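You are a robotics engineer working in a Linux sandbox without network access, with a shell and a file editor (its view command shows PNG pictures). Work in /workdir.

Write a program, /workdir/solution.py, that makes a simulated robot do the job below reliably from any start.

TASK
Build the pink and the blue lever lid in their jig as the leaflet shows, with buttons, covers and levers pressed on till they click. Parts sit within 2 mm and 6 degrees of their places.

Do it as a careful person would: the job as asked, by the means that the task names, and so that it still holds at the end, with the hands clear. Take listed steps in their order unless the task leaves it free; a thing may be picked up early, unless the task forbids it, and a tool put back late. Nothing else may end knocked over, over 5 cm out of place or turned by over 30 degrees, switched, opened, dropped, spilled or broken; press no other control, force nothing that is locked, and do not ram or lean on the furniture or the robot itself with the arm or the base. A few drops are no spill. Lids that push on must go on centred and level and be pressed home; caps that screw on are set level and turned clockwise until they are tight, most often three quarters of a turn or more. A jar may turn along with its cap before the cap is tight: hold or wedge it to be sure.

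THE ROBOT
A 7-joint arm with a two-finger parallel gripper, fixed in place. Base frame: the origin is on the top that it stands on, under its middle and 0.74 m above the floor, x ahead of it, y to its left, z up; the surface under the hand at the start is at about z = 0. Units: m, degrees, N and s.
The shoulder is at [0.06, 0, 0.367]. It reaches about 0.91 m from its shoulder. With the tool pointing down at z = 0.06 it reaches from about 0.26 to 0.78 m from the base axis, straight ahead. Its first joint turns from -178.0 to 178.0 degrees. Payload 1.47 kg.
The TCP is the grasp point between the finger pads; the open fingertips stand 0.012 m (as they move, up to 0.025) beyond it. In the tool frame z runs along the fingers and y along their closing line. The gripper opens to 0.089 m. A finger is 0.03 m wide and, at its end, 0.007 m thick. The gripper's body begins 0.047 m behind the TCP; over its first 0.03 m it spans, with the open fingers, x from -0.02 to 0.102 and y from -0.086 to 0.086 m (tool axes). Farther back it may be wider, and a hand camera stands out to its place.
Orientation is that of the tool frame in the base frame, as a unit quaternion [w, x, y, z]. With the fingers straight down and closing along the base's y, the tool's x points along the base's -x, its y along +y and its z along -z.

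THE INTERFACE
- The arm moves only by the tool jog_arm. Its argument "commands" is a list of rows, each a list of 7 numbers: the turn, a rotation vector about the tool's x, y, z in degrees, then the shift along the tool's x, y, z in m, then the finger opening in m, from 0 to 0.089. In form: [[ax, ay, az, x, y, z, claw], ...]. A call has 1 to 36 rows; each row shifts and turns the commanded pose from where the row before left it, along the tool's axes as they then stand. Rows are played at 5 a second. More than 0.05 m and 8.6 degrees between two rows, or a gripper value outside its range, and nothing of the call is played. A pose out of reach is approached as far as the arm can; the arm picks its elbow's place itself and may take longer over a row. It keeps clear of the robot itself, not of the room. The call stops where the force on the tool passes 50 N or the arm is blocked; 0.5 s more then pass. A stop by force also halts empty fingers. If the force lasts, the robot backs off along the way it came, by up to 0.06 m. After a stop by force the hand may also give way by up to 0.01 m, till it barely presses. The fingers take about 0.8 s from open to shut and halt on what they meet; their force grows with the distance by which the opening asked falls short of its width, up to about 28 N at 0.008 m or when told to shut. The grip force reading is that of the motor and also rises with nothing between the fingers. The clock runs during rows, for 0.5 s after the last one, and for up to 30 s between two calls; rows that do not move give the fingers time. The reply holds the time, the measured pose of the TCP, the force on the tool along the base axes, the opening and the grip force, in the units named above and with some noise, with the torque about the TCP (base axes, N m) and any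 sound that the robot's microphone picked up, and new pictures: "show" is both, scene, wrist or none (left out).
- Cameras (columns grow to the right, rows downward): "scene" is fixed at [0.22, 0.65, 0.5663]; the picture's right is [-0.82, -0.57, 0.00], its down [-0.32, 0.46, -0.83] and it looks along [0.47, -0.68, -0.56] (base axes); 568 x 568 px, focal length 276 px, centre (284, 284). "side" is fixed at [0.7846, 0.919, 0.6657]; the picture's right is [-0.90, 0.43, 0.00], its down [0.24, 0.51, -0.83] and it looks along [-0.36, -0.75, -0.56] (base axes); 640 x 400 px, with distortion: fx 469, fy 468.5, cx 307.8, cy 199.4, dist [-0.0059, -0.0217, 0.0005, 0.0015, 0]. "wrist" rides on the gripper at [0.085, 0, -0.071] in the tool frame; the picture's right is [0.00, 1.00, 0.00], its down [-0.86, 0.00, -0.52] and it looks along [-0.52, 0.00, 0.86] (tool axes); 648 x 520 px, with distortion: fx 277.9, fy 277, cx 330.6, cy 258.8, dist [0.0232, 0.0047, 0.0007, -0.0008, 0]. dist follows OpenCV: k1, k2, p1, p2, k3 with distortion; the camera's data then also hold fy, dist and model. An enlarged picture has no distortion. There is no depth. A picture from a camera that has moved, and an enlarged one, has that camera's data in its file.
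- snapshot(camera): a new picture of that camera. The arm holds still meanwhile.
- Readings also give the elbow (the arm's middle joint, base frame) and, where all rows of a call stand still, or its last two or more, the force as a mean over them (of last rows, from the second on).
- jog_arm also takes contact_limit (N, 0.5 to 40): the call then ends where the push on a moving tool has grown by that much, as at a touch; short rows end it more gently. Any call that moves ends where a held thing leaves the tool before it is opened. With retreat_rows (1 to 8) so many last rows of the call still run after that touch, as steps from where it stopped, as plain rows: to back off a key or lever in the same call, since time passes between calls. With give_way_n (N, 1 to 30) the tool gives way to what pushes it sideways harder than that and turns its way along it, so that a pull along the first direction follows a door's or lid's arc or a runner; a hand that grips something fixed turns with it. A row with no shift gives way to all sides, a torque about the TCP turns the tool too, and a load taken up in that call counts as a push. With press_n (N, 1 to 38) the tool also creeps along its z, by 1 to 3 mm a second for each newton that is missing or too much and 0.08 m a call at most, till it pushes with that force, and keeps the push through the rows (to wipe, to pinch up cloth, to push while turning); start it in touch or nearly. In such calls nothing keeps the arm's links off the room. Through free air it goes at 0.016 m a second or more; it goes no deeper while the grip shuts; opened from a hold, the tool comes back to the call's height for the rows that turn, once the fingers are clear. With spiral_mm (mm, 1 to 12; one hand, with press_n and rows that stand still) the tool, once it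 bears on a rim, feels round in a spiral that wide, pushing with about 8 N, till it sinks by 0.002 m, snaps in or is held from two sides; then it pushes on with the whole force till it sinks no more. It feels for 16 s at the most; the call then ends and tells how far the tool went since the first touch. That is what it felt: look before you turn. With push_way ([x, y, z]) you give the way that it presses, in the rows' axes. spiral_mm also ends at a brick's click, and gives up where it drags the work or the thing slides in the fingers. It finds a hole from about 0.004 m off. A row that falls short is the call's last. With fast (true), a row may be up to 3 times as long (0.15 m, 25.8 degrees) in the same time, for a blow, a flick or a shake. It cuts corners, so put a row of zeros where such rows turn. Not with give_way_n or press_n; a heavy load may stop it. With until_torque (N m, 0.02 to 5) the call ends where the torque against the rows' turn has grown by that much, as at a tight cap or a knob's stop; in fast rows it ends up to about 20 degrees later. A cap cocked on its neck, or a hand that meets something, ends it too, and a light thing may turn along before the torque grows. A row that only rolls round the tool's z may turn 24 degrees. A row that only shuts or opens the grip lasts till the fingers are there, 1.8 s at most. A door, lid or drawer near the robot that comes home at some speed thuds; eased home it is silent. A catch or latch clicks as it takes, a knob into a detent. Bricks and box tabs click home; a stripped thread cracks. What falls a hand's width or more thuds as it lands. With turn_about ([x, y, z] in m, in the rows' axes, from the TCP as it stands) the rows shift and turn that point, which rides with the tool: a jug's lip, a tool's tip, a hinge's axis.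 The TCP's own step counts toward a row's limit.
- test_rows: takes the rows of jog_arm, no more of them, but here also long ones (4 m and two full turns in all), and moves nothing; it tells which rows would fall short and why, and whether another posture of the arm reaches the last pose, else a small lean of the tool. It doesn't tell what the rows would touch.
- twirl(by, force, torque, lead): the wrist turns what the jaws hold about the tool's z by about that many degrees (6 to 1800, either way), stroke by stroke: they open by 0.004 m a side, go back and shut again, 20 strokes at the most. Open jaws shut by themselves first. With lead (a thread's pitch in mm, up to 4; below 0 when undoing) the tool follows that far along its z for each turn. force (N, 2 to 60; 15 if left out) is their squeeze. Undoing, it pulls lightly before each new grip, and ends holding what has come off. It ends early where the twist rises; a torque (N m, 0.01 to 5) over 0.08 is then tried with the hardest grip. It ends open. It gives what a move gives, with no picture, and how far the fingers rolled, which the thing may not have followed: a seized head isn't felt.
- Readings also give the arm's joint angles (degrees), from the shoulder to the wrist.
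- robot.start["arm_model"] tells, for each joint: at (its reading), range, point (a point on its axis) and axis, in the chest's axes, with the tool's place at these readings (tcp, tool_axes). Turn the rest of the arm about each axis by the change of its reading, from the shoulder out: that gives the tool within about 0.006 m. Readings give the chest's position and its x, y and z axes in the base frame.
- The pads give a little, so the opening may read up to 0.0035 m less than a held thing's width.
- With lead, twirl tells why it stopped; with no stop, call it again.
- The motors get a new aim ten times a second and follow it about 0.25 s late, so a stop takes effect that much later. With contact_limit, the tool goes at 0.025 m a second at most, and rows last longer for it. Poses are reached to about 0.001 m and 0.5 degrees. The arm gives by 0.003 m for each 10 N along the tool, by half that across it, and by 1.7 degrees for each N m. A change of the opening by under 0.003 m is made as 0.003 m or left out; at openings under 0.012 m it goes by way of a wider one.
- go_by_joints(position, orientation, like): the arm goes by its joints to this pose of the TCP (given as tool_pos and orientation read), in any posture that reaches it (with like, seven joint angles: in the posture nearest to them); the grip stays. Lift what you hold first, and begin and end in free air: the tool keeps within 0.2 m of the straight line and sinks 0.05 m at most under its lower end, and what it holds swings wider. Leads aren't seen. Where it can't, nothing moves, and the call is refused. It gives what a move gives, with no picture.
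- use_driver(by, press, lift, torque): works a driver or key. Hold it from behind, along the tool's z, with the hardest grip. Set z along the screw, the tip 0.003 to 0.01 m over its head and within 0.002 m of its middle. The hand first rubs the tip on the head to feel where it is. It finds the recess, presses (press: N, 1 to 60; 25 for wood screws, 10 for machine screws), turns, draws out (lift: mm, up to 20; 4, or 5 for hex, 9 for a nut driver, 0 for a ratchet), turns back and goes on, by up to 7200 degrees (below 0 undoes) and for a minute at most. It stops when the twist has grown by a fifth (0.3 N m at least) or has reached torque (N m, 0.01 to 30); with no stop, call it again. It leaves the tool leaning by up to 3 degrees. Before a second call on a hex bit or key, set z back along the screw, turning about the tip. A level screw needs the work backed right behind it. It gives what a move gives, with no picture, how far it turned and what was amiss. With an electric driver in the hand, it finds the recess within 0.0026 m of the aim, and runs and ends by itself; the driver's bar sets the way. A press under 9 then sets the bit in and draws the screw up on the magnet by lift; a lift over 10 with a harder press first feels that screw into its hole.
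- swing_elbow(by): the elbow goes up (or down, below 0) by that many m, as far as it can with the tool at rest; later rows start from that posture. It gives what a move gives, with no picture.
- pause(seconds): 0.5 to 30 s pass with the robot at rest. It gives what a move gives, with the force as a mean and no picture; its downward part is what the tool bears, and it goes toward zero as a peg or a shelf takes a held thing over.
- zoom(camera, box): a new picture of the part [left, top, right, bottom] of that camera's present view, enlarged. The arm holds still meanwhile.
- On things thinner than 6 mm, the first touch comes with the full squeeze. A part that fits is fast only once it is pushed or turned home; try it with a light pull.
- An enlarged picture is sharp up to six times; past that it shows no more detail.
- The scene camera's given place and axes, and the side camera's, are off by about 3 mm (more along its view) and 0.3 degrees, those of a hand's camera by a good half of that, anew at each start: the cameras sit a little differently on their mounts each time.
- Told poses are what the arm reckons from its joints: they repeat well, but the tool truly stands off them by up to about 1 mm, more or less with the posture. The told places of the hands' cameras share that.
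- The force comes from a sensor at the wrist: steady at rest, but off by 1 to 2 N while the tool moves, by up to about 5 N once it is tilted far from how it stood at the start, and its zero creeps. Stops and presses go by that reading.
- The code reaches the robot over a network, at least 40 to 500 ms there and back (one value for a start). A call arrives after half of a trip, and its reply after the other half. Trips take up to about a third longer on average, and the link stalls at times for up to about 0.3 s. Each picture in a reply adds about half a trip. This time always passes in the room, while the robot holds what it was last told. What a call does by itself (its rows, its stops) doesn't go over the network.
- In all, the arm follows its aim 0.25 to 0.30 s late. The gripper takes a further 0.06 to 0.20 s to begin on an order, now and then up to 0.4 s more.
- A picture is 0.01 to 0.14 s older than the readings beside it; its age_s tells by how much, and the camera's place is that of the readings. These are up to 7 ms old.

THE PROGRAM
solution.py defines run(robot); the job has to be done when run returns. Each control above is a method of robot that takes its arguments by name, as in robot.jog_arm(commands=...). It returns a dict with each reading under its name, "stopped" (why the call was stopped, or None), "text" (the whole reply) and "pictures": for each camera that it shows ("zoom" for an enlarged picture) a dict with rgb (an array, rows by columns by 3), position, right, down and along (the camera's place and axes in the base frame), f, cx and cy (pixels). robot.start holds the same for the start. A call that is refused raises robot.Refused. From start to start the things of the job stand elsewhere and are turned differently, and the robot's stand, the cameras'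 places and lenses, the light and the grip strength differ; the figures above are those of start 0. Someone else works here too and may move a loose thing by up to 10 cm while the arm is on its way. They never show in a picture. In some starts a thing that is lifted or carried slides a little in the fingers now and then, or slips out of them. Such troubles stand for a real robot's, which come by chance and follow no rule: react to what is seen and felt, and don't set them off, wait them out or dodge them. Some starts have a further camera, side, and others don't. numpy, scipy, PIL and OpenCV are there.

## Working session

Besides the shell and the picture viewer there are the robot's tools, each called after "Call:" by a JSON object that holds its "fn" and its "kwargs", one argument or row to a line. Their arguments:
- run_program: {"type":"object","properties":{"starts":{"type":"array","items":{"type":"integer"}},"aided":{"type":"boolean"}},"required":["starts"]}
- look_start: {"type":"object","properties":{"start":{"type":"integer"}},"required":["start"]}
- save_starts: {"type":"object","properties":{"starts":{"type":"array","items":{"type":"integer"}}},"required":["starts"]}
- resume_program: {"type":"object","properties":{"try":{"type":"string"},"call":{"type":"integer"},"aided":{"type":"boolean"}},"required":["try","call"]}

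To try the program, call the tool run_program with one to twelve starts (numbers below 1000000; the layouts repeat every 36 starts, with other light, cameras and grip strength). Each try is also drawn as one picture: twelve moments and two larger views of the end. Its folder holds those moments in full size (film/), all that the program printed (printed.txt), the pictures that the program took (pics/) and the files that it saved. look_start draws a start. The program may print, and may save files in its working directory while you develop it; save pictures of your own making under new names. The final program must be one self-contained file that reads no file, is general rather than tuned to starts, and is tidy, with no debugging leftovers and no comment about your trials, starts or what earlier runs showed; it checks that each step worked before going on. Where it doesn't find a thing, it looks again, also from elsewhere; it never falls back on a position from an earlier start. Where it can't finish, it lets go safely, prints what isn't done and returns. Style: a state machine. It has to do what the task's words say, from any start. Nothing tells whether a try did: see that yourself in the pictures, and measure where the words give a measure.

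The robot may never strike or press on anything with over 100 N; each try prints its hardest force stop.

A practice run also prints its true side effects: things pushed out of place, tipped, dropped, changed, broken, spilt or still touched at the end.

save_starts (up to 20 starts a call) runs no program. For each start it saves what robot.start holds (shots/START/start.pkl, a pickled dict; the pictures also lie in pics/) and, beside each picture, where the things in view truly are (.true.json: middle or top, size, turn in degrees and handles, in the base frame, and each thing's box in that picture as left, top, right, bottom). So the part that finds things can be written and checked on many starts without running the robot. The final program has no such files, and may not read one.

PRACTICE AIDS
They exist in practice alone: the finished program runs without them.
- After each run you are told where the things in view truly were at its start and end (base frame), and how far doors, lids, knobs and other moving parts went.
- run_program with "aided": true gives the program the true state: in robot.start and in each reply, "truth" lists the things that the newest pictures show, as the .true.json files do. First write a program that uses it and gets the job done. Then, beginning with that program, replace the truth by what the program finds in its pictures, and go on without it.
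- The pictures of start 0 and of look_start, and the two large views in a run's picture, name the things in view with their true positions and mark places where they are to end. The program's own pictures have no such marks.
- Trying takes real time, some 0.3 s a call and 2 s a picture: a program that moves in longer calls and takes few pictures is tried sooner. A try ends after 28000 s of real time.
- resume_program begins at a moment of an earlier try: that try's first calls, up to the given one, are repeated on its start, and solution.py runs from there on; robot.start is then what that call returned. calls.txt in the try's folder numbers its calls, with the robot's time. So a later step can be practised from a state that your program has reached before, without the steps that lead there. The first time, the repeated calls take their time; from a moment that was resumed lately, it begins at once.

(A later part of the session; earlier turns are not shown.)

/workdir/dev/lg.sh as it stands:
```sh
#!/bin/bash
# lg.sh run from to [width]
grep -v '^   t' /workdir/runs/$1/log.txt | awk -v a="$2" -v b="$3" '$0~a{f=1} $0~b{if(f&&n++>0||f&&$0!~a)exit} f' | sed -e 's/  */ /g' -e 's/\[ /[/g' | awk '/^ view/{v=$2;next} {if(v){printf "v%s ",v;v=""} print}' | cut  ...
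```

Call:
{"fn": "run_program", "kwargs": {
  "starts": [71,72,73,74,75,76,77,78,79,80,81,82]
}}

```text
start 71: the program ran to its end; ended at 771 s after 585 calls; force stops 0; side effects: none; picture: runs/058_start71/film.png
truly, at the start (base frame, m): lid valve middle [0.433, 0.476, 0.023], turned -139.0 degrees; valve seal middle [0.289, 0.649, 0.006], turned -37.0 degrees; lid stopper middle [0.143, 0.605, 0.012], turned 170.0 degrees; valve spring middle [0.306, 0.599, 0.008], turned 52.0 degrees; lid valve middle [0.43, 0.4, 0.023], turned 56.0 degrees; valve seal middle [0.27, 0.117, 0.006], turned -111.0 degrees; lid stopper middle [0.416, 0.308, 0.012], turned 48.0 degrees; valve spring middle [0.493, 0.017, 0.008], turned -82.0 degrees; valve button middle [0.351, 0.456, 0.006], turned -123.0 degrees; lid cover middle [0.403, 0.574, 0.014], turned 30.0 degrees; lid lever middle [0.392, 0.714, 0.005], turned 142.0 degrees; valve button middle [0.349, 0.214, 0.006], turned -35.0 degrees; lid cover middle [0.412, 0.137, 0.014], turned -91.0 degrees; lid lever middle [0.277, 0.211, 0.005], turned 73.0 degrees; leaflet middle [0.579, 0.36, 0.133], turned -90.0 degrees
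truly, at the end (base frame, m): lid valve middle [0.264, 0.306, 0.035], turned -137.0 degrees; valve seal middle [0.264, 0.305, 0.022], turned -126.0 degrees; lid stopper middle [0.264, 0.415, 0.032], turned 149.0 degrees; valve spring middle [0.264, 0.415, 0.041], turned -50.0 degrees; lid valve middle [0.264, 0.415, 0.035], turned 76.0 degrees; valve seal middle [0.264, 0.415, 0.022], turned -81.0 degrees; lid stopper middle [0.264, 0.305, 0.032], turned 67.0 degrees; valve spring middle [0.264, 0.306, 0.041], turned -27.0 degrees; valve button middle [0.264, 0.415, 0.056], turned -115.0 degrees; lid cover middle [0.266, 0.415, 0.052], turned -2.0 degrees; lid lever middle [0.245, 0.416, 0.063], turned -2.0 degrees; valve button middle [0.264, 0.306, 0.056], turned -15.0 degrees; lid cover middle [0.266, 0.305, 0.052], turned 0.0 degrees; lid lever middle [0.244, 0.305, 0.063], turned 0.0 degrees; leaflet middle [0.579, 0.36, 0.133], turned -90.0 degrees
seal of the blue lid: a move ended early (the held thing left the tool; the commanded pose is now the measured one)
Both lids are built.

start 72: the program ran to its end; ended at 674 s after 476 calls; force stops 0; side effects: none; picture: runs/058_start72/film.png
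truly, at the start (base frame, m): lid valve middle [0.65, 0.378, 0.023], turned -139.0 degrees; valve seal middle [0.38, 0.101, 0.006], turned 64.0 degrees; lid stopper middle [0.519, 0.257, 0.012], turned 29.0 degrees; valve spring middle [0.729, 0.387, 0.008], turned 50.0 degrees; lid valve middle [0.511, 0.139, 0.023], turned -179.0 degrees; valve seal middle [0.432, 0.152, 0.006], turned -2.0 degrees; lid stopper middle [0.333, -0.265, 0.012], turned -71.0 degrees; valve spring middle [0.289, 0.047, 0.008], turned -4.0 degrees; valve button middle [0.484, 0.306, 0.006], turned 60.0 degrees; lid cover middle [0.762, 0.223, 0.014], turned -172.0 degrees; lid lever middle [0.555, 0.38, 0.005], turned -49.0 degrees; valve button middle [0.439, 0.02, 0.006], turned -149.0 degrees; lid cover middle [0.323, -0.031, 0.014], turned 142.0 degrees; lid lever middle [0.466, 0.062, 0.005], turned -44.0 degrees; leaflet middle [0.593, -0.013, 0.133], turned -135.0 degrees
truly, at the end (base frame, m): lid valve middle [0.332, 0.17, 0.035], turned -142.0 degrees; valve seal middle [0.332, 0.17, 0.022], turned 80.0 degrees; lid stopper middle [0.41, 0.247, 0.032], turned 33.0 degrees; valve spring middle [0.332, 0.17, 0.041], turned 10.0 degrees; lid valve middle [0.41, 0.247, 0.035], turned -166.0 degrees; valve seal middle [0.41, 0.247, 0.022], turned 11.0 degrees; lid stopper middle [0.332, 0.17, 0.032], turned 3.0 degrees; valve spring middle [0.41, 0.247, 0.041], turned 28.0 degrees; valve button middle [0.41, 0.247, 0.056], turned 56.0 degrees; lid cover middle [0.412, 0.246, 0.052], turned -46.0 degrees; lid lever middle [0.397, 0.261, 0.063], turned -46.0 degrees; valve button middle [0.332, 0.17, 0.056], turned -122.0 degrees; lid cover middle [0.333, 0.169, 0.052],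 turned -47.0 degrees; lid lever middle [0.318, 0.184, 0.063], turned -47.0 degrees; leaflet middle [0.593, -0.013, 0.133], turned -135.0 degrees
Both lids are built.

start 73: the program ran to its end; ended at 661 s after 465 calls; force stops 0; side effects: none; picture: runs/058_start73/film.png
truly, at the start (base frame, m): lid valve middle [0.403, 0.577, 0.023], turned 159.0 degrees; valve seal middle [0.423, 0.427, 0.006], turned 51.0 degrees; lid stopper middle [0.341, 0.461, 0.012], turned -25.0 degrees; valve spring middle [0.442, 0.711, 0.008], turned -91.0 degrees; lid valve middle [0.339, 0.203, 0.023], turned 123.0 degrees; valve seal middle [0.347, 0.013, 0.006], turned -146.0 degrees; lid stopper middle [0.43, 0.247, 0.012], turned 110.0 degrees; valve spring middle [0.412, 0.328, 0.008], turned -145.0 degrees; valve button middle [0.32, 0.601, 0.006], turned -166.0 degrees; lid cover middle [0.141, 0.633, 0.014], turned 80.0 degrees; lid lever middle [0.238, 0.539, 0.005], turned 115.0 degrees; valve button middle [0.556, -0.01, 0.006], turned 137.0 degrees; lid cover middle [0.254, 0.075, 0.014], turned 21.0 degrees; lid lever middle [0.444, 0.035, 0.008], turned -83.0 degrees; leaflet middle [0.578, 0.398, 0.133], turned -90.0 degrees
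truly, at the end (base frame, m): lid valve middle [0.264, 0.415, 0.035], turned 158.0 degrees; valve seal middle [0.264, 0.415, 0.022], turned 60.0 degrees; lid stopper middle [0.264, 0.415, 0.032], turned -18.0 degrees; valve spring middle [0.265, 0.306, 0.041], turned -21.0 degrees; lid valve middle [0.265, 0.306, 0.035], turned 146.0 degrees; valve seal middle [0.264, 0.305, 0.022], turned -97.0 degrees; lid stopper middle [0.265, 0.306, 0.032], turned 128.0 degrees; valve spring middle [0.264, 0.415, 0.041], turned -136.0 degrees; valve button middle [0.264, 0.415, 0.056], turned -167.0 degrees; lid cover middle [0.266, 0.415, 0.052], turned -1.0 degrees; lid lever middle [0.244, 0.415, 0.063], turned -1.0 degrees; lid cover middle [0.267, 0.306, 0.052], turned 0.0 degrees; lid lever middle [0.245, 0.306, 0.063], turned 0.0 degrees; leaflet middle [0.578, 0.398, 0.133], turned -90.0 degrees
valve of the pink lid: the fingers did not close on it
valve of the pink lid: it is no longer where it was
Both lids are built.

start 74: the program ran to its end; ended at 731 s after 535 calls; force stops 0; side effects: none; picture: runs/058_start74/film.png
truly, at the start (base frame, m): lid valve middle [0.69, 0.205, 0.023], turned 62.0 degrees; valve seal middle [0.377, 0.192, 0.006], turned -124.0 degrees; lid stopper middle [0.597, 0.29, 0.012], turned -170.0 degrees; valve spring middle [0.567, -0.029, 0.008], turned -35.0 degrees; lid valve middle [0.441, -0.087, 0.023], turned 110.0 degrees; valve seal middle [0.506, -0.037, 0.006], turned -163.0 degrees; lid stopper middle [0.388, -0.184, 0.012], turned 161.0 degrees; valve spring middle [0.363, -0.115, 0.008], turned 15.0 degrees; valve button middle [0.609, 0.073, 0.006], turned -57.0 degrees; lid cover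 middle [0.756, 0.005, 0.014], turned -109.0 degrees; lid lever middle [0.472, 0.129, 0.005], turned 69.0 degrees; valve button middle [0.295, -0.383, 0.006], turned -139.0 degrees; lid cover middle [0.307, -0.267, 0.014], turned 143.0 degrees; lid lever middle [0.261, -0.317, 0.018], turned -45.0 degrees; leaflet middle [0.593, -0.225, 0.133], turned -135.0 degrees
truly, at the end (base frame, m): lid valve middle [0.333, -0.043, 0.035], turned 40.0 degrees; valve seal middle [0.332, -0.043, 0.022], turned -167.0 degrees; lid stopper middle [0.409, 0.036, 0.032], turned 162.0 degrees; valve spring middle [0.332, -0.042, 0.041], turned -40.0 degrees; lid valve middle [0.41, 0.036, 0.035], turned 122.0 degrees; valve seal middle [0.41, 0.036, 0.022], turned -148.0 degrees; lid stopper middle [0.332, -0.043, 0.032], turned -173.0 degrees; valve spring middle [0.409, 0.036, 0.041], turned 32.0 degrees; valve button middle [0.41, 0.036, 0.056], turned -62.0 degrees; lid cover middle [0.411, 0.034, 0.052], turned -47.0 degrees; lid lever middle [0.396, 0.05, 0.063], turned -47.0 degrees; valve button middle [0.333, -0.043, 0.056], turned -92.0 degrees; lid cover middle [0.333, -0.044, 0.052], turned -45.0 degrees; lid lever middle [0.318, -0.029, 0.063], turned -45.0 degrees; leaflet middle [0.593, -0.225, 0.133], turned -135.0 degrees
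cover of the pink lid: the fingers did not close on it
cover of the pink lid: it is no longer where it was
Both lids are built.

start 75: the program ran to its end; ended at 629 s after 463 calls; force stops 0; side effects: none; picture: runs/058_start75/film.png
truly, at the start (base frame, m): lid valve middle [0.654, 0.371, 0.023], turned -8.0 degrees; valve seal middle [0.522, 0.195, 0.006], turned 137.0 degrees; lid stopper middle [0.564, 0.04, 0.012], turned 2.0 degrees; valve spring middle [0.622, 0.14, 0.008], turned -156.0 degrees; lid valve middle [0.509, -0.031, 0.023], turned 104.0 degrees; valve seal middle [0.438, -0.169, 0.006], turned 13.0 degrees; lid stopper middle [0.374, -0.123, 0.012], turned -46.0 degrees; valve spring middle [0.279, 0.043, 0.008], turned -74.0 degrees; valve button middle [0.845, 0.064, 0.006], turned 88.0 degrees; lid cover middle [0.558, 0.307, 0.014], turned -76.0 degrees; lid lever middle [0.734, 0.212, 0.005], turned -3.0 degrees; lid cover middle [0.381, -0.253, 0.014], turned -109.0 degrees; lid lever middle [0.343, -0.347, 0.005], turned 150.0 degrees
truly, at the end (base frame, m): lid valve middle [0.367, -0.007, 0.035], turned -41.0 degrees; valve seal middle [0.445, 0.071, 0.022], turned 122.0 degrees; lid stopper middle [0.445, 0.071, 0.032], turned 7.0 degrees; valve spring middle [0.367, -0.007, 0.041], turned -168.0 degrees; lid valve middle [0.445, 0.071, 0.035], turned 119.0 degrees; valve seal middle [0.367, -0.007, 0.022], turned 37.0 degrees; lid stopper middle [0.367, -0.006, 0.032], turned -30.0 degrees; valve button middle [0.445, 0.071, 0.056], turned 56.0 degrees; lid cover middle [0.446, 0.069, 0.052], turned -45.0 degrees; lid lever middle [0.431, 0.085, 0.063], turned -45.0 degrees; lid cover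 middle [0.369, -0.008, 0.052], turned -45.0 degrees; lid lever middle [0.354, 0.007, 0.063], turned -45.0 degrees; leaflet middle [0.679, -0.141, 0.133], turned -136.0 degrees
valve of the blue lid: it is no longer where it was
Both lids are built.

start 76: the program ran to its end; ended at 708 s after 447 calls; force stops 0; side effects: none; picture: runs/058_start76/film.png
truly, at the start (base frame, m): lid valve middle [0.367, -0.339, 0.023], turned -120.0 degrees; valve seal middle [0.444, -0.061, 0.006], turned 158.0 degrees; lid stopper middle [0.474, -0.331, 0.012], turned -103.0 degrees; valve spring middle [0.478, -0.259, 0.008], turned -40.0 degrees; lid valve middle [0.104, -0.164, 0.023], turned 121.0 degrees; valve seal middle [0.267, -0.304, 0.006], turned -123.0 degrees; lid stopper middle [0.193, -0.324, 0.012], turned -170.0 degrees; valve spring middle [0.124, -0.225, 0.008], turned 92.0 degrees; valve button middle [0.751, -0.306, 0.006], turned -37.0 degrees; lid cover middle [0.59, -0.201, 0.014], turned -44.0 degrees; lid lever middle [0.265, -0.368, 0.005], turned 75.0 degrees; valve button middle [0.08, -0.288, 0.006], turned -13.0 degrees; lid cover middle [0.097, -0.352, 0.014], turned -175.0 degrees; lid lever middle [0.019, -0.393, 0.006], turned -110.0 degrees; leaflet middle [0.31, -0.529, 0.133], turned 180.0 degrees
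truly, at the end (base frame, m): lid valve middle [0.365, -0.214, 0.035], turned -115.0 degrees; valve seal middle [0.255, -0.215, 0.022], turned 121.0 degrees; lid stopper middle [0.365, -0.214, 0.032], turned -107.0 degrees; valve spring middle [0.365, -0.214, 0.041], turned -43.0 degrees; lid valve middle [0.256, -0.215, 0.035], turned 153.0 degrees; valve seal middle [0.365, -0.214, 0.022], turned -109.0 degrees; lid stopper middle [0.255, -0.214, 0.032], turned -149.0 degrees; valve spring middle [0.255, -0.214, 0.041], turned 127.0 degrees; valve button middle [0.256, -0.215, 0.056], turned -57.0 degrees; lid cover middle [0.365, -0.216, 0.052], turned -91.0 degrees; lid lever middle [0.365, -0.195, 0.063], turned -91.0 degrees; valve button middle [0.365, -0.214, 0.056], turned 34.0 degrees; lid cover middle [0.255, -0.216, 0.052], turned -90.0 degrees; lid lever middle [0.255, -0.195, 0.063], turned -90.0 degrees; leaflet middle [0.31, -0.529, 0.133], turned 180.0 degrees
Both lids are built.

start 77: the program ran to its end; ended at 887 s after 628 calls; force stops 0; side effects: none; picture: runs/058_start77/film.png
truly, at the start (base frame, m): lid valve middle [0.365, 0.22, 0.023], turned 42.0 degrees; valve seal middle [0.536, 0.145, 0.006], turned -20.0 degrees; lid stopper middle [0.398, -0.064, 0.012], turned 55.0 degrees; valve spring middle [0.452, -0.007, 0.008], turned 163.0 degrees; lid valve middle [0.173, -0.104, 0.023], turned -86.0 degrees; valve seal middle [0.336, -0.027, 0.006], turned 8.0 degrees; lid stopper middle [0.29, -0.141, 0.012], turned -13.0 degrees; valve spring middle [0.185, 0.079, 0.008], turned -149.0 degrees; valve button middle [0.493, 0.349, 0.006], turned -165.0 degrees; lid cover middle [0.607, 0.375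, 0.014], turned 110.0 degrees; lid lever middle [0.479, 0.379, 0.01], turned -58.0 degrees; valve button middle [0.088, -0.361, 0.006], turned -96.0 degrees; lid cover middle [0.448, 0.092, 0.014], turned -17.0 degrees; lid lever middle [0.192, -0.321, 0.005], turned -147.0 degrees
truly, at the end (base frame, m): lid valve middle [0.339, 0.107, 0.035], turned 21.0 degrees; valve seal middle [0.262, 0.028, 0.022], turned -40.0 degrees; lid stopper middle [0.338, 0.107, 0.032], turned 90.0 degrees; valve spring middle [0.261, 0.028, 0.041], turned 166.0 degrees; lid valve middle [0.262, 0.028, 0.035], turned -48.0 degrees; valve seal middle [0.339, 0.106, 0.022], turned 28.0 degrees; lid stopper middle [0.262, 0.028, 0.032], turned 20.0 degrees; valve spring middle [0.338, 0.107, 0.041], turned -160.0 degrees; valve button middle [0.262, 0.028, 0.056], turned 175.0 degrees; lid cover middle [0.34, 0.105, 0.052], turned -44.0 degrees; lid lever middle [0.324, 0.12, 0.063], turned -43.0 degrees; valve button middle [0.339, 0.107, 0.056], turned 8.0 degrees; lid cover middle [0.263, 0.027, 0.052], turned -46.0 degrees; lid lever middle [0.248, 0.042, 0.063], turned -46.0 degrees; leaflet middle [0.522, -0.155, 0.133], turned -135.0 degrees
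button of the blue lid: it is not where it seemed to be
button of the blue lid: it is not where it seemed to be
Both lids are built.

start 78: the program ran to its end; ended at 862 s after 570 calls; force stops 0; side effects: none; picture: runs/058_start78/film.png
truly, at the start (base frame, m): lid valve middle [0.579, 0.233, 0.023], turned -22.0 degrees; valve seal middle [0.436, 0.236, 0.006], turned -145.0 degrees; lid stopper middle [0.522, 0.026, 0.012], turned -147.0 degrees; valve spring middle [0.579, 0.159, 0.008], turned -153.0 degrees; lid valve middle [0.314, -0.232, 0.023], turned -59.0 degrees; valve seal middle [0.239, -0.059, 0.006], turned -128.0 degrees; lid stopper middle [0.377, -0.321, 0.012], turned -161.0 degrees; valve spring middle [0.356, -0.168, 0.008], turned -123.0 degrees; valve button middle [0.734, 0.11, 0.006], turned -35.0 degrees; lid cover middle [0.484, 0.35, 0.014], turned -76.0 degrees; lid lever middle [0.695, 0.256, 0.005], turned 108.0 degrees; valve button middle [0.38, -0.131, 0.006], turned 77.0 degrees; lid cover middle [0.43, -0.045, 0.014], turned 110.0 degrees; lid lever middle [0.272, -0.198, 0.006], turned -139.0 degrees; leaflet middle [0.604, -0.105, 0.133], turned -135.0 degrees
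truly, at the end (base frame, m): lid valve middle [0.41, 0.107, 0.035], turned -24.0 degrees; valve seal middle [0.41, 0.107, 0.022], turned -162.0 degrees; lid stopper middle [0.41, 0.106, 0.032], turned -135.0 degrees; valve spring middle [0.41, 0.107, 0.041], turned -159.0 degrees; lid valve middle [0.333, 0.029, 0.035], turned -18.0 degrees; valve seal middle [0.332, 0.028, 0.022], turned -93.0 degrees; lid stopper middle [0.332, 0.029, 0.032], turned -132.0 degrees; valve button middle [0.333, 0.029, 0.056], turned -38.0 degrees; lid cover middle [0.411, 0.105, 0.052], turned -46.0 degrees; lid lever middle [0.396, 0.12, 0.063], turned -46.0 degrees; valve button middle [0.41, 0.107, 0.056], turned 111.0 degrees; lid cover middle [0.334, 0.027, 0.052], turned -46.0 degrees; lid lever middle [0.319, 0.043, 0.063], turned -46.0 degrees; leaflet middle [0.604, -0.105, 0.133], turned -135.0 degrees
stopper of the blue lid: there is no free way to it
lever of the pink lid: a move ended early (stopped in row 2: the held thing left the tool; the commanded pose is now the measured one)
lever of the pink lid: a move ended early (the held thing left the tool; the commanded pose is now the measured one)
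lever of the pink lid: a move ended early (the held thing left the tool; the commanded pose is now the measured one)
Both lids are built.

start 79: the program ran to its end; ended at 669 s after 464 calls; force stops 0; side effects: none; picture: runs/058_start79/film.png
truly, at the start (base frame, m): lid valve middle [0.373, 0.147, 0.023], turned 64.0 degrees; valve seal middle [0.583, 0.342, 0.006], turned 141.0 degrees; lid stopper middle [0.522, 0.074, 0.012], turned 179.0 degrees; valve spring middle [0.467, 0.3, 0.008], turned -32.0 degrees; lid valve middle [0.373, -0.132, 0.023], turned -71.0 degrees; valve seal middle [0.308, -0.433, 0.006], turned -81.0 degrees; lid stopper middle [0.428, -0.035, 0.012], turned 8.0 degrees; valve spring middle [0.324, -0.19, 0.008], turned 166.0 degrees; valve button middle [0.436, 0.106, 0.006], turned -81.0 degrees; lid cover middle [0.732, 0.007, 0.014], turned -169.0 degrees; lid lever middle [0.666, 0.171, 0.005], turned -121.0 degrees; valve button middle [0.189, -0.051, 0.006], turned 112.0 degrees; lid cover middle [0.234, -0.172, 0.014], turned -46.0 degrees; lid lever middle [0.273, -0.329, 0.005], turned 79.0 degrees; leaflet middle [0.522, -0.225, 0.133], turned -135.0 degrees
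truly, at the end (base frame, m): lid valve middle [0.262, -0.042, 0.035], turned 22.0 degrees; valve seal middle [0.261, -0.042, 0.022], turned 41.0 degrees; lid stopper middle [0.339, 0.036, 0.032], turned 172.0 degrees; valve spring middle [0.261, -0.041, 0.041], turned -26.0 degrees; lid valve middle [0.339, 0.036, 0.035], turned -48.0 degrees; valve seal middle [0.339, 0.036, 0.022], turned -58.0 degrees; lid stopper middle [0.261, -0.042, 0.032], turned 2.0 degrees; valve spring middle [0.339, 0.036, 0.041], turned -146.0 degrees; valve button middle [0.262, -0.042, 0.056], turned -57.0 degrees; lid cover middle [0.341, 0.035, 0.052], turned -45.0 degrees; lid lever middle [0.326, 0.05, 0.063], turned -45.0 degrees; valve button middle [0.339, 0.036, 0.056], turned 171.0 degrees; lid cover middle [0.263, -0.043, 0.052], turned -45.0 degrees; lid lever middle [0.247, -0.028, 0.063], turned -45.0 degrees; leaflet middle [0.522, -0.225, 0.133], turned -135.0 degrees
seal of the pink lid: there is no free way to it
Both lids are built.

start 80: the program ran to its end; ended at 761 s after 462 calls; force stops 0; side effects: none; picture: runs/058_start80/film.png
truly, at the start (base frame, m): lid valve middle [0.358, 0.602, 0.023], turned -167.0 degrees; valve seal middle [0.425, 0.696, 0.006], turned 65.0 degrees; lid stopper middle [0.521, 0.515, 0.012], turned 168.0 degrees; valve spring middle [0.459, 0.496, 0.008], turned -137.0 degrees; lid valve middle [0.282, 0.004, 0.023], turned 82.0 degrees; valve seal middle [0.383, 0.266, 0.006], turned -24.0 degrees; lid stopper middle [0.411, 0.177, 0.012], turned 158.0 degrees; valve spring middle [0.353, 0.13, 0.008], turned -167.0 degrees; valve button middle [0.224, 0.46, 0.006], turned 103.0 degrees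; lid cover middle [0.269, 0.599, 0.014], turned 142.0 degrees; lid lever middle [0.365, 0.453, 0.005], turned -167.0 degrees; valve button middle [0.424, 0.07, 0.006], turned -15.0 degrees; lid cover middle [0.521, -0.116, 0.014], turned -105.0 degrees; lid lever middle [0.309, 0.085, 0.005], turned -165.0 degrees; leaflet middle [0.572, 0.233, 0.133], turned -90.0 degrees
truly, at the end (base frame, m): lid valve middle [0.264, 0.206, 0.035], turned 171.0 degrees; valve seal middle [0.264, 0.206, 0.022], turned -13.0 degrees; lid stopper middle [0.264, 0.315, 0.032], turned 177.0 degrees; valve spring middle [0.264, 0.206, 0.041], turned -145.0 degrees; lid valve middle [0.264, 0.315, 0.035], turned 140.0 degrees; valve seal middle [0.264, 0.315, 0.022], turned -6.0 degrees; lid stopper middle [0.264, 0.206, 0.032], turned 179.0 degrees; valve spring middle [0.264, 0.315, 0.041], turned -143.0 degrees; valve button middle [0.264, 0.315, 0.056], turned 89.0 degrees; lid cover middle [0.266, 0.315, 0.052], turned -1.0 degrees; lid lever middle [0.244, 0.315, 0.063], turned -1.0 degrees; valve button middle [0.264, 0.206, 0.056], turned 17.0 degrees; lid cover middle [0.266, 0.206, 0.052], turned 0.0 degrees; lid lever middle [0.245, 0.206, 0.063], turned 0.0 degrees; leaflet middle [0.572, 0.233, 0.133], turned -90.0 degrees
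Both lids are built.

start 81: the program ran to its end; ended at 740 s after 485 calls; force stops 0; side effects: none; picture: runs/058_start81/film.png
truly, at the start (base frame, m): lid valve middle [0.676, 0.349, 0.023], turned -96.0 degrees; valve seal middle [0.716, 0.218, 0.006], turned 79.0 degrees; lid stopper middle [0.525, 0.321, 0.012], turned 41.0 degrees; valve spring middle [0.571, -0.041, 0.008], turned -177.0 degrees; lid valve middle [0.386, -0.227, 0.023], turned 110.0 degrees; valve seal middle [0.477, -0.016, 0.006], turned -46.0 degrees; lid stopper middle [0.555, 0.024, 0.012], turned 149.0 degrees; valve spring middle [0.366, -0.325, 0.008], turned 2.0 degrees; valve button middle [0.522, 0.203, 0.006], turned 103.0 degrees; lid cover middle [0.632, 0.107, 0.014], turned 7.0 degrees; lid lever middle [0.771, 0.076, 0.005], turned -69.0 degrees; valve button middle [0.379, -0.166, 0.006], turned -106.0 degrees; lid cover middle [0.405, -0.091, 0.014], turned 141.0 degrees; lid lever middle [0.255, -0.314, 0.005], turned -147.0 degrees; leaflet middle [0.603, -0.215, 0.133], turned -135.0 degrees
truly, at the end (base frame, m): lid valve middle [0.368, -0.008, 0.035], turned -135.0 degrees; valve seal middle [0.368, -0.007, 0.022], turned 49.0 degrees; lid stopper middle [0.445, 0.071, 0.032], turned 18.0 degrees; valve spring middle [0.445, 0.072, 0.041], turned -152.0 degrees; lid valve middle [0.445, 0.071, 0.035], turned 155.0 degrees; valve seal middle [0.445, 0.072, 0.022], turned -35.0 degrees; lid stopper middle [0.368, -0.007, 0.032], turned 127.0 degrees; valve spring middle [0.367, -0.008, 0.041], turned 38.0 degrees; valve button middle [0.368, -0.008, 0.056], turned 79.0 degrees; lid cover middle [0.446, 0.07, 0.052], turned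 -44.0 degrees; lid lever middle [0.431, 0.085, 0.063], turned -44.0 degrees; valve button middle [0.445, 0.071, 0.056], turned -70.0 degrees; lid cover middle [0.369, -0.009, 0.052], turned -44.0 degrees; lid lever middle [0.354, 0.006, 0.063], turned -44.0 degrees; leaflet middle [0.603, -0.215, 0.133], turned -135.0 degrees
stopper of the blue lid: a move ended early (the held thing left the tool; the commanded pose is now the measured one)
lever of the pink lid: a move ended early (the held thing left the tool; the commanded pose is now the measured one)
Both lids are built.

start 82: the program ran to its end; ended at 578 s after 292 calls; force stops 1, the hardest at 50 N; side effects: none; picture: runs/058_start82/film.png
truly, at the start (base frame, m): lid valve middle [0.515, 0.377, 0.023], turned -57.0 degrees; valve seal middle [0.426, 0.246, 0.006], turned -69.0 degrees; lid stopper middle [0.364, 0.454, 0.012], turned 151.0 degrees; valve spring middle [0.573, 0.357, 0.008], turned 161.0 degrees; lid valve middle [0.263, -0.182, 0.023], turned 19.0 degrees; valve seal middle [0.382, 0.045, 0.006], turned -163.0 degrees; lid stopper middle [0.353, 0.124, 0.012], turned -6.0 degrees; valve spring middle [0.162, 0.012, 0.008], turned -156.0 degrees; valve button middle [0.503, 0.282, 0.006], turned 57.0 degrees; lid cover middle [0.732, 0.321, 0.014], turned 89.0 degrees; lid lever middle [0.598, 0.481, 0.005], turned 14.0 degrees; valve button middle [0.086, -0.141, 0.006], turned 170.0 degrees; lid cover middle [0.274, 0.009, 0.014], turned 42.0 degrees; lid lever middle [0.226, -0.07, 0.018], turned -45.0 degrees; leaflet middle [0.561, 0.023, 0.133], turned -134.0 degrees
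truly, at the end (base frame, m): lid valve middle [0.375, 0.283, 0.035], turned -46.0 degrees; valve seal middle [0.375, 0.283, 0.022], turned -63.0 degrees; lid stopper middle [0.375, 0.283, 0.032], turned 136.0 degrees; valve spring middle [0.374, 0.283, 0.041], turned 173.0 degrees; lid valve middle [0.297, 0.205, 0.035], turned 108.0 degrees; valve seal middle [0.297, 0.206, 0.022], turned -127.0 degrees; lid stopper middle [0.298, 0.206, 0.032], turned 9.0 degrees; valve spring middle [0.153, 0.006, 0.006], turned -162.0 degrees; valve button middle [0.503, 0.282, 0.006], turned 57.0 degrees; lid cover middle [0.732, 0.321, 0.014], turned 89.0 degrees; lid lever middle [0.598, 0.481, 0.005], turned 14.0 degrees; valve button middle [0.086, -0.141, 0.006], turned 170.0 degrees; lid cover middle [0.274, 0.009, 0.014], turned 42.0 degrees; lid lever middle [0.226, -0.07, 0.018], turned -45.0 degrees; leaflet middle [0.561, 0.023, 0.133], turned -134.0 degrees
spring of the blue lid: the fingers did not close on it
spring of the blue lid: the fingers did not close on it
spring of the blue lid: the fingers did not close on it
spring of the blue lid: the hand cannot get at it
spring of the blue lid: the hand cannot get at it
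spring of the blue lid: the hand cannot get at it
spring of the blue lid: the hand cannot get at it
Not done: spring of the blue lid, button of the pink lid, button of the blue lid, cover of the pink lid, cover of the blue lid, lever of the pink lid, lever of the blue lid
```

```bash
cd /workdir/dev && ./lg.sh 058_start82 'STATE choose spring blue' 'zzzz' 260 | head -150
```

```text
STATE choose spring blue 391 s call 200
plan spring [162.2 12.8 0. 0. 0. 60. ] [9.3 123.7 34.5 -3.7 19.7 10.7] open 26.5 cost 7.3 True
STATE approach spring blue 403 s call 200
v39  seen spring wire [160.9 12.2 0. -0. -0. -150. ] (189, 0.83, 1.0, 0.4) w4.0; doubts
plan spring [160.9 12.2 0. -0. -0. -150. ] [5.7 122.6 34.5 2. 19.9 -5.7] open 26.5 cost 6.2 True
v40  seen spring wire [161.8 12.2 -0. -0. -0. -150. ] (190, 0.82, 1.0, 0.4) w4.0; doubts
plan spring [161.8 12.2 -0. -0. -0. -150. ] [5.7 123.5 34.5 2. 19.9 -5.7] open 26.5 cost 6.0 True
STATE grasp spring blue 434 s call 208
grasped 0.0 [1.2 -0.7 -3.8 0.2 0.1 -0. ]
TROUBLE the fingers did not close on it 
STATE recover spring blue 441 s call 212
STATE choose spring blue 441 s call 213
plan spring [161.8 12.2 -0. -0. -0. -150. ] [10.7 122.2 34.5 -6.6 18.9 19.3] open 19.5 cost 13.8 True
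STATE approach spring blue 450 s call 213
v41  seen spring wire [159.1 10.1 -0. -0. -0. -150. ] (187, 0.82, 1.0, 0.41) w4.0; doubts
plan spring [159.1 10.1 -0. -0. -0. -150. ] [4.8 120.7 34.5 1.7 19.9 -4.8] open 26.5 cost 21.1 True
v42  seen spring wire [159.1 10.3 -0. -0. -0. -150. ] (197, 0.87, 1.0, 0.4) w4.0; doubts
plan spring [159.1 10.3 -0. -0. -0. -150. ] [4.9 120.7 34.5 1.7 19.9 -4.9] open 26.5 cost 20.9 True
STATE grasp spring blue 482 s call 219
grasped 0.0 [1.9 -0.7 -2.6 0.2 -0. -0.2]
TROUBLE the fingers did not close on it 
STATE recover spring blue 488 s call 223
STATE choose spring blue 489 s call 224
plan spring [159.1 10.3 -0. -0. -0. -150. ] [4.9 120.7 34.5 1.7 19.9 -4.9] open 26.5 cost 34.9 True
STATE approach spring blue 501 s call 224
v43  seen spring wire [152.9 17.6 -0. -0. -0. -150. ] (196, 0.9, 0.95, 0.39) w3.5; doubts
plan spring [152.9 17.6 -0. -0. -0. -150. ] [10.6 115.7 34.5 0.2 20. -0.6] open 26.5 cost 39.5 False
v44  seen spring wire [153.1 17.4 0. -0. -0. -150. ] (195, 0.86, 0.99, 0.41) w3.9; doubts
plan spring [153.1 17.4 0. -0. -0. -150. ] [10.5 115.8 34.5 0.2 20. -0.5] open 26.5 cost 39.4 False
STATE grasp spring blue 527 s call 229
grasped 0.0 [-0.1 -0.9 -1.8 0.2 -0.3 -0. ]
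TROUBLE the fingers did not close on it 
STATE recover spring blue 533 s call 233
STATE choose spring blue 534 s call 234
plan spring [153.1 17.4 0. -0. -0. -150. ] [10.5 115.8 34.5 0.2 20. -0.5] open 26.5 cost 53.4 False
STATE approach spring blue 543 s call 234
v45  seen spring wire [152.7 -2.1 5.8 15.7 -119.3 -119.3] (76, 0.35, 1.0, 0.36) w4.0; doubts
v46  coil [152.4 8. -0. 0. 0. 90. ] -0.01 0.03; [154.5 -1.4 5.8 20.5 -116.4 -116.4] 0.35 0.31;
STATE choose spring blue 568 s call 245
TROUBLE the hand cannot get at it 
STATE recover spring blue 585 s call 245
STATE choose spring blue 593 s call 246
v47  seen cover blue [272.2 7.3 -0. 0. 0. 42. ] (2928, 0.85, 1.0, 0.69) w1.5; lever pale [220.2 -73.5 5.1 -2.4 -1.1 -44.1] (1122, 0.99, 1.0, 0.56) w1.4; rest black [224.3 -68. 0. 0. 0. -45.3] (525, 0.7, 0.45, 0.22) w0.1; spring wire [155.1 -1.6 5.8 -66.4 86.6 
STATE inspect spring blue 606 s call 251
v48  seen spring wire [156.2 -1.2 5.8 20.5 -116.4 -116.4] (102, 0.38, 1.0, 0.33) w4.0; doubts [272. 5.] [226. -79.] [222. -49.]
v49  coil [151.4 7.7 0. 0. 0. 120. ] -0.09 -0.06; [156.2 -1.2 5.8 20.5 -116.4 -116.4] 0.33 0.35;
STATE choose spring blue 626 s call 261
TROUBLE the hand cannot get at it 
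STATE recover spring blue 642 s call 261
STATE choose spring blue 649 s call 262
v50  seen cover blue [272.1 7.5 -0. 0. 0. 42.7] (2622, 0.75, 1.0, 0.6) w1.5; lever pale [222.2 -70.6 8.9 -0.6 3.2 -46.1] (1129, 1.0, 1.0, 0.66) w1.5; rest black [225.3 -66.9 -0. 0. 0. 135.3] (373, 0.48, 0.43, 0.34) w0.1; spring wire [152.2 -1.4 5.8 -83.4 -43.4
STATE inspect spring blue 663 s call 266
v51  seen spring wire [155.8 -1.5 5.8 -51.8 111. 122. ] (109, 0.41, 1.0, 0.33) w4.0; doubts [272. 5.] [226. -74.] [222. -49.]
v52  coil [150.8 7.9 0. 0. 0. 120. ] -0.09 -0.06; [155.7 -1.1 5.8 20.5 -116.4 -116.4] 0.33 0.35;
STATE choose spring blue 680 s call 276
TROUBLE the hand cannot get at it 
STATE recover spring blue 695 s call 276
STATE choose spring blue 702 s call 277
v53  seen cover blue [272.2 7.5 -0. 0. 0. 42.6] (2628, 0.75, 1.0, 0.61) w1.5; lever pale [222.3 -70.6 8.9 -0.3 3.6 -46.5] (1124, 1.0, 1.0, 0.67) w1.5; rest black [225.2 -66.8 0. 0. 0. 135.2] (377, 0.48, 0.42, 0.35) w0.1; spring wire [152. -1.3 5.8 -83.4 -43.4 
STATE inspect spring blue 714 s call 281
v54  seen spring wire [155.7 -1.5 5.8 20.5 -116.4 -116.4] (108, 0.41, 1.0, 0.32) w4.0; doubts [273. 9.] [226. -75.] [223. -49.]
v55  coil [151.1 7.6 0. 0. 0. 120. ] -0.08 -0.07; [155.7 -1.5 5.8 20.5 -116.4 -116.4] 0.32 0.35;
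STATE choose spring blue 730 s call 291
TROUBLE the hand cannot get at it 
STATE give_up spring blue 745 s call 291
```

View /workdir/runs/058_start82/film.png

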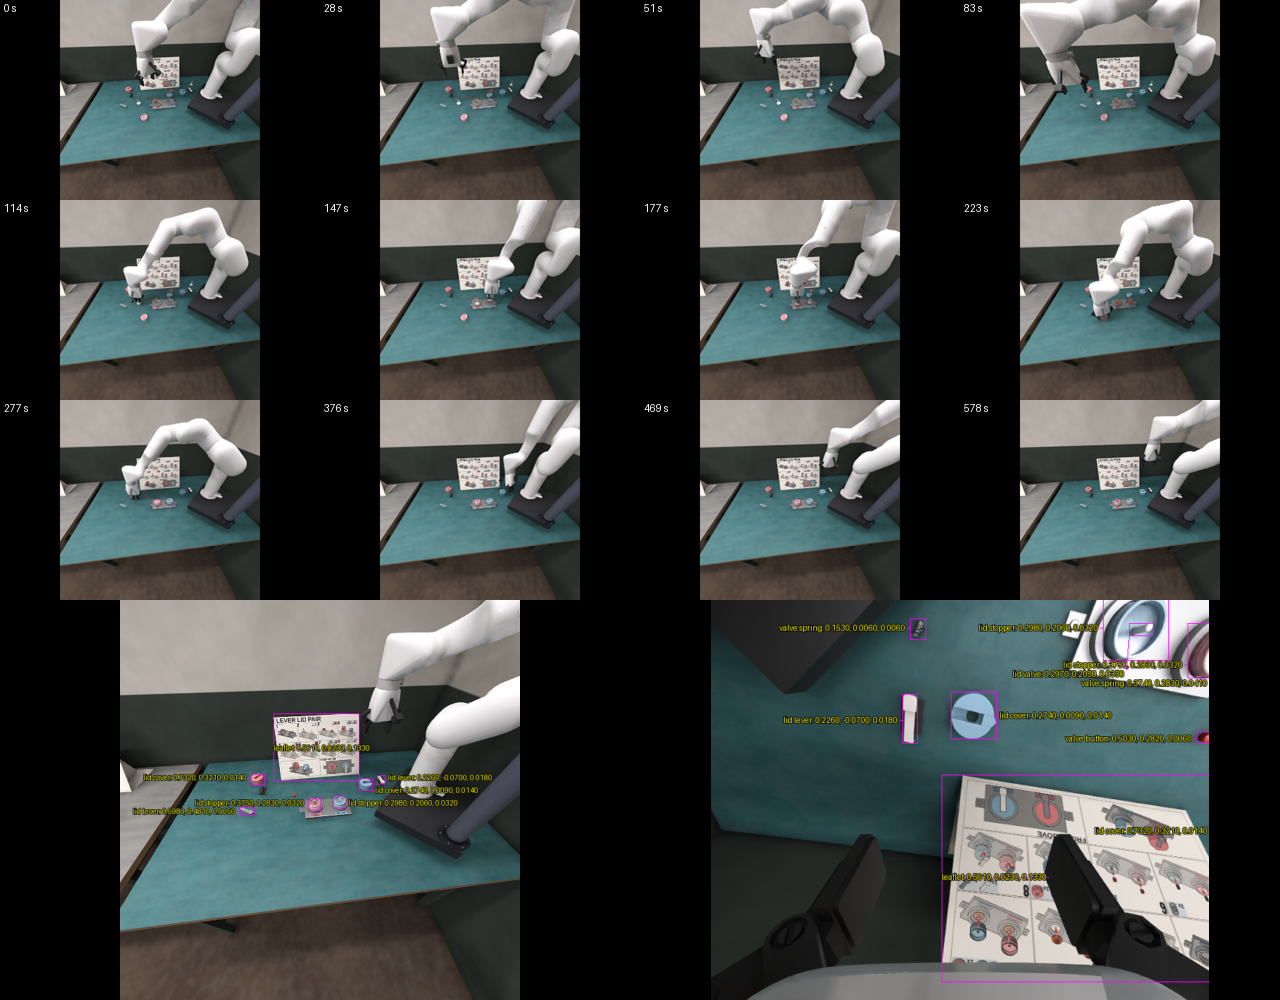

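```bash
cd /workdir/dev && cat lg.sh; cat dbg.py | head -80; sed -n 200,236p ../runs/058_start82/calls.txt | cut -c1-260; grep -n "call 208" ../runs/058_start82/log.txt
```

```text
#!/bin/bash
# lg.sh run from to [width]
grep -v '^   t' /workdir/runs/$1/log.txt | awk -v a="$2" -v b="$3" '$0~a{f=1} $0~b{if(f&&n++>0||f&&$0!~a)exit} f' | sed -e 's/  */ /g' -e 's/\[ /[/g' | awk '/^ view/{v=$2;next} {if(v){printf "v%s ",v;v=""} print}' | cut -c1-${4:-170}
import pickle as _pk, time as _tm
_N=[0]; _T0=_tm.time(); np.set_printoptions(precision=1,suppress=True,linewidth=220)
def show(T): return np.r_[place_of(T),turn_of(T)].round(1)
def note(*a):
    with open('log.txt','a') as f: print(*a,file=f)
def trace(arm,r):
    note('   t%.1f'%r.get('time',0),polar(arm.pose).round(1),'J',arm.joints.round(0),'F',arm.force.round(1),'g%.1f'%arm.gap,r.get('heard',''),r['stopped'] or '', 'REACH' if 'reach' in r['text'] else '')
def keep(view,arm):
    _N[0]+=1; note('   view',_N[0])
    cv2.imwrite('v%03d.png'%_N[0],view.rgb[...,::-1])
    _pk.dump(dict(f=view.focal,cx=view.centre[0]+.5,cy=view.centre[1]+.5,pose=view.pose,hand=arm.pose,gap=arm.gap),open('v%03d.pkl'%_N[0],'wb'))
import io as _io, base64 as _b64, zlib as _zl, os as _os
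class Counted:
    def __init__(s,robot,n=0): s.robot,s.n,s.start,s.Refused=robot,n,robot.start,robot.Refused
    def __getattr__(s,name):
        def call(**k):
            s.n+=1; return getattr(s.robot,name)(**k)
        return call
class _P(_pk.Pickler):
    def persistent_id(s,o):
        if isinstance(o,Counted): return ('robot',)
        if isinstance(o,tuple) and o and o[0] is Trouble: return ('none',)
        if isinstance(o,(Shape,Kind)) or isinstance(o,type) and o.__name__ in globals() and o.__module__==Job.__module__:
            for k,v in globals().items():
                if v is o: return ('g',k)
            if isinstance(o,Kind): return ('kind',o.name)
        if isinstance(o,Stage): return ('stage',o.part)
        if isinstance(o,Grip): return ('grip',*[(k,i) for k in GRIPS for i,g in enumerate(GRIPS[k]) if g is o][0])
        if isinstance(o,list) and o and isinstance(o[0],Outlook): return ('none',)
        if isinstance(o,np.ndarray) and o.size>1e5: return ('none',)
def snap(job,state):
    _os.makedirs('st',exist_ok=True)
    b=_io.BytesIO(); _P(b).dump((job,state.__name__,_N[0]))
    open('st/%03d_%s.pkl'%(job.robot.n,state.__name__),'wb').write(_zl.compress(b.getvalue()))
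def restore(robot,blob,n):
    robot=Counted(robot,n)
    class U(_pk.Unpickler):
        def persistent_load(s,p):
            return {'robot':lambda:robot,'g':lambda:globals()[p[1]],'kind':lambda:KINDS[p[1]],'none':lambda:None,
                    'stage':lambda:[t for t in STAGES if t.part==p[1]][0],'grip':lambda:GRIPS[p[1]][p[2]]}[p[0]]()
    job,name,_N[0]=U(_io.BytesIO(_zl.decompress(blob))).load()
    job.__dict__.setdefault('presses',0)
    if job.scout: job.scout.outlooks=list(job.scout.find_outlooks()); job.scout.safe_spots=job.scout.spots[MID_BENCH.distance(moved(inverse(job.scout.leaflet.pose),job.scout.spots))<0]
    return job,name
def run(robot):
    job=Job(Counted(robot)); job.run(job.find_bench)
200 291.1 s zoom
201 299.3 s jog_arm
202 302.0 s go_by_joints
203 303.6 s jog_arm
204 304.6 s pause
205 304.7 s zoom
206 313.6 s jog_arm
207 314.6 s pause
208 314.7 s zoom
209 325.3 s jog_arm
210 326.5 s jog_arm
211 328.2 s jog_arm
212 329.2 s jog_arm
213 330.3 s pause
214 339.2 s jog_arm
215 340.2 s pause
216 340.3 s zoom
217 349.7 s jog_arm
218 350.8 s pause
219 350.8 s zoom
220 362.3 s jog_arm
221 363.5 s jog_arm
222 365.2 s jog_arm
223 366.2 s jog_arm
224 367.3 s pause
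225 376.1 s pause
226 376.2 s zoom
227 384.4 s jog_arm
228 385.4 s pause
229 385.5 s zoom
230 395.9 s jog_arm
231 397.0 s jog_arm
232 398.2 s jog_arm
233 399.2 s jog_arm
234 400.3 s pause
235 408.0 s jog_arm
236 409.0 s pause
349:STATE grasp spring blue 434 s call 208
```

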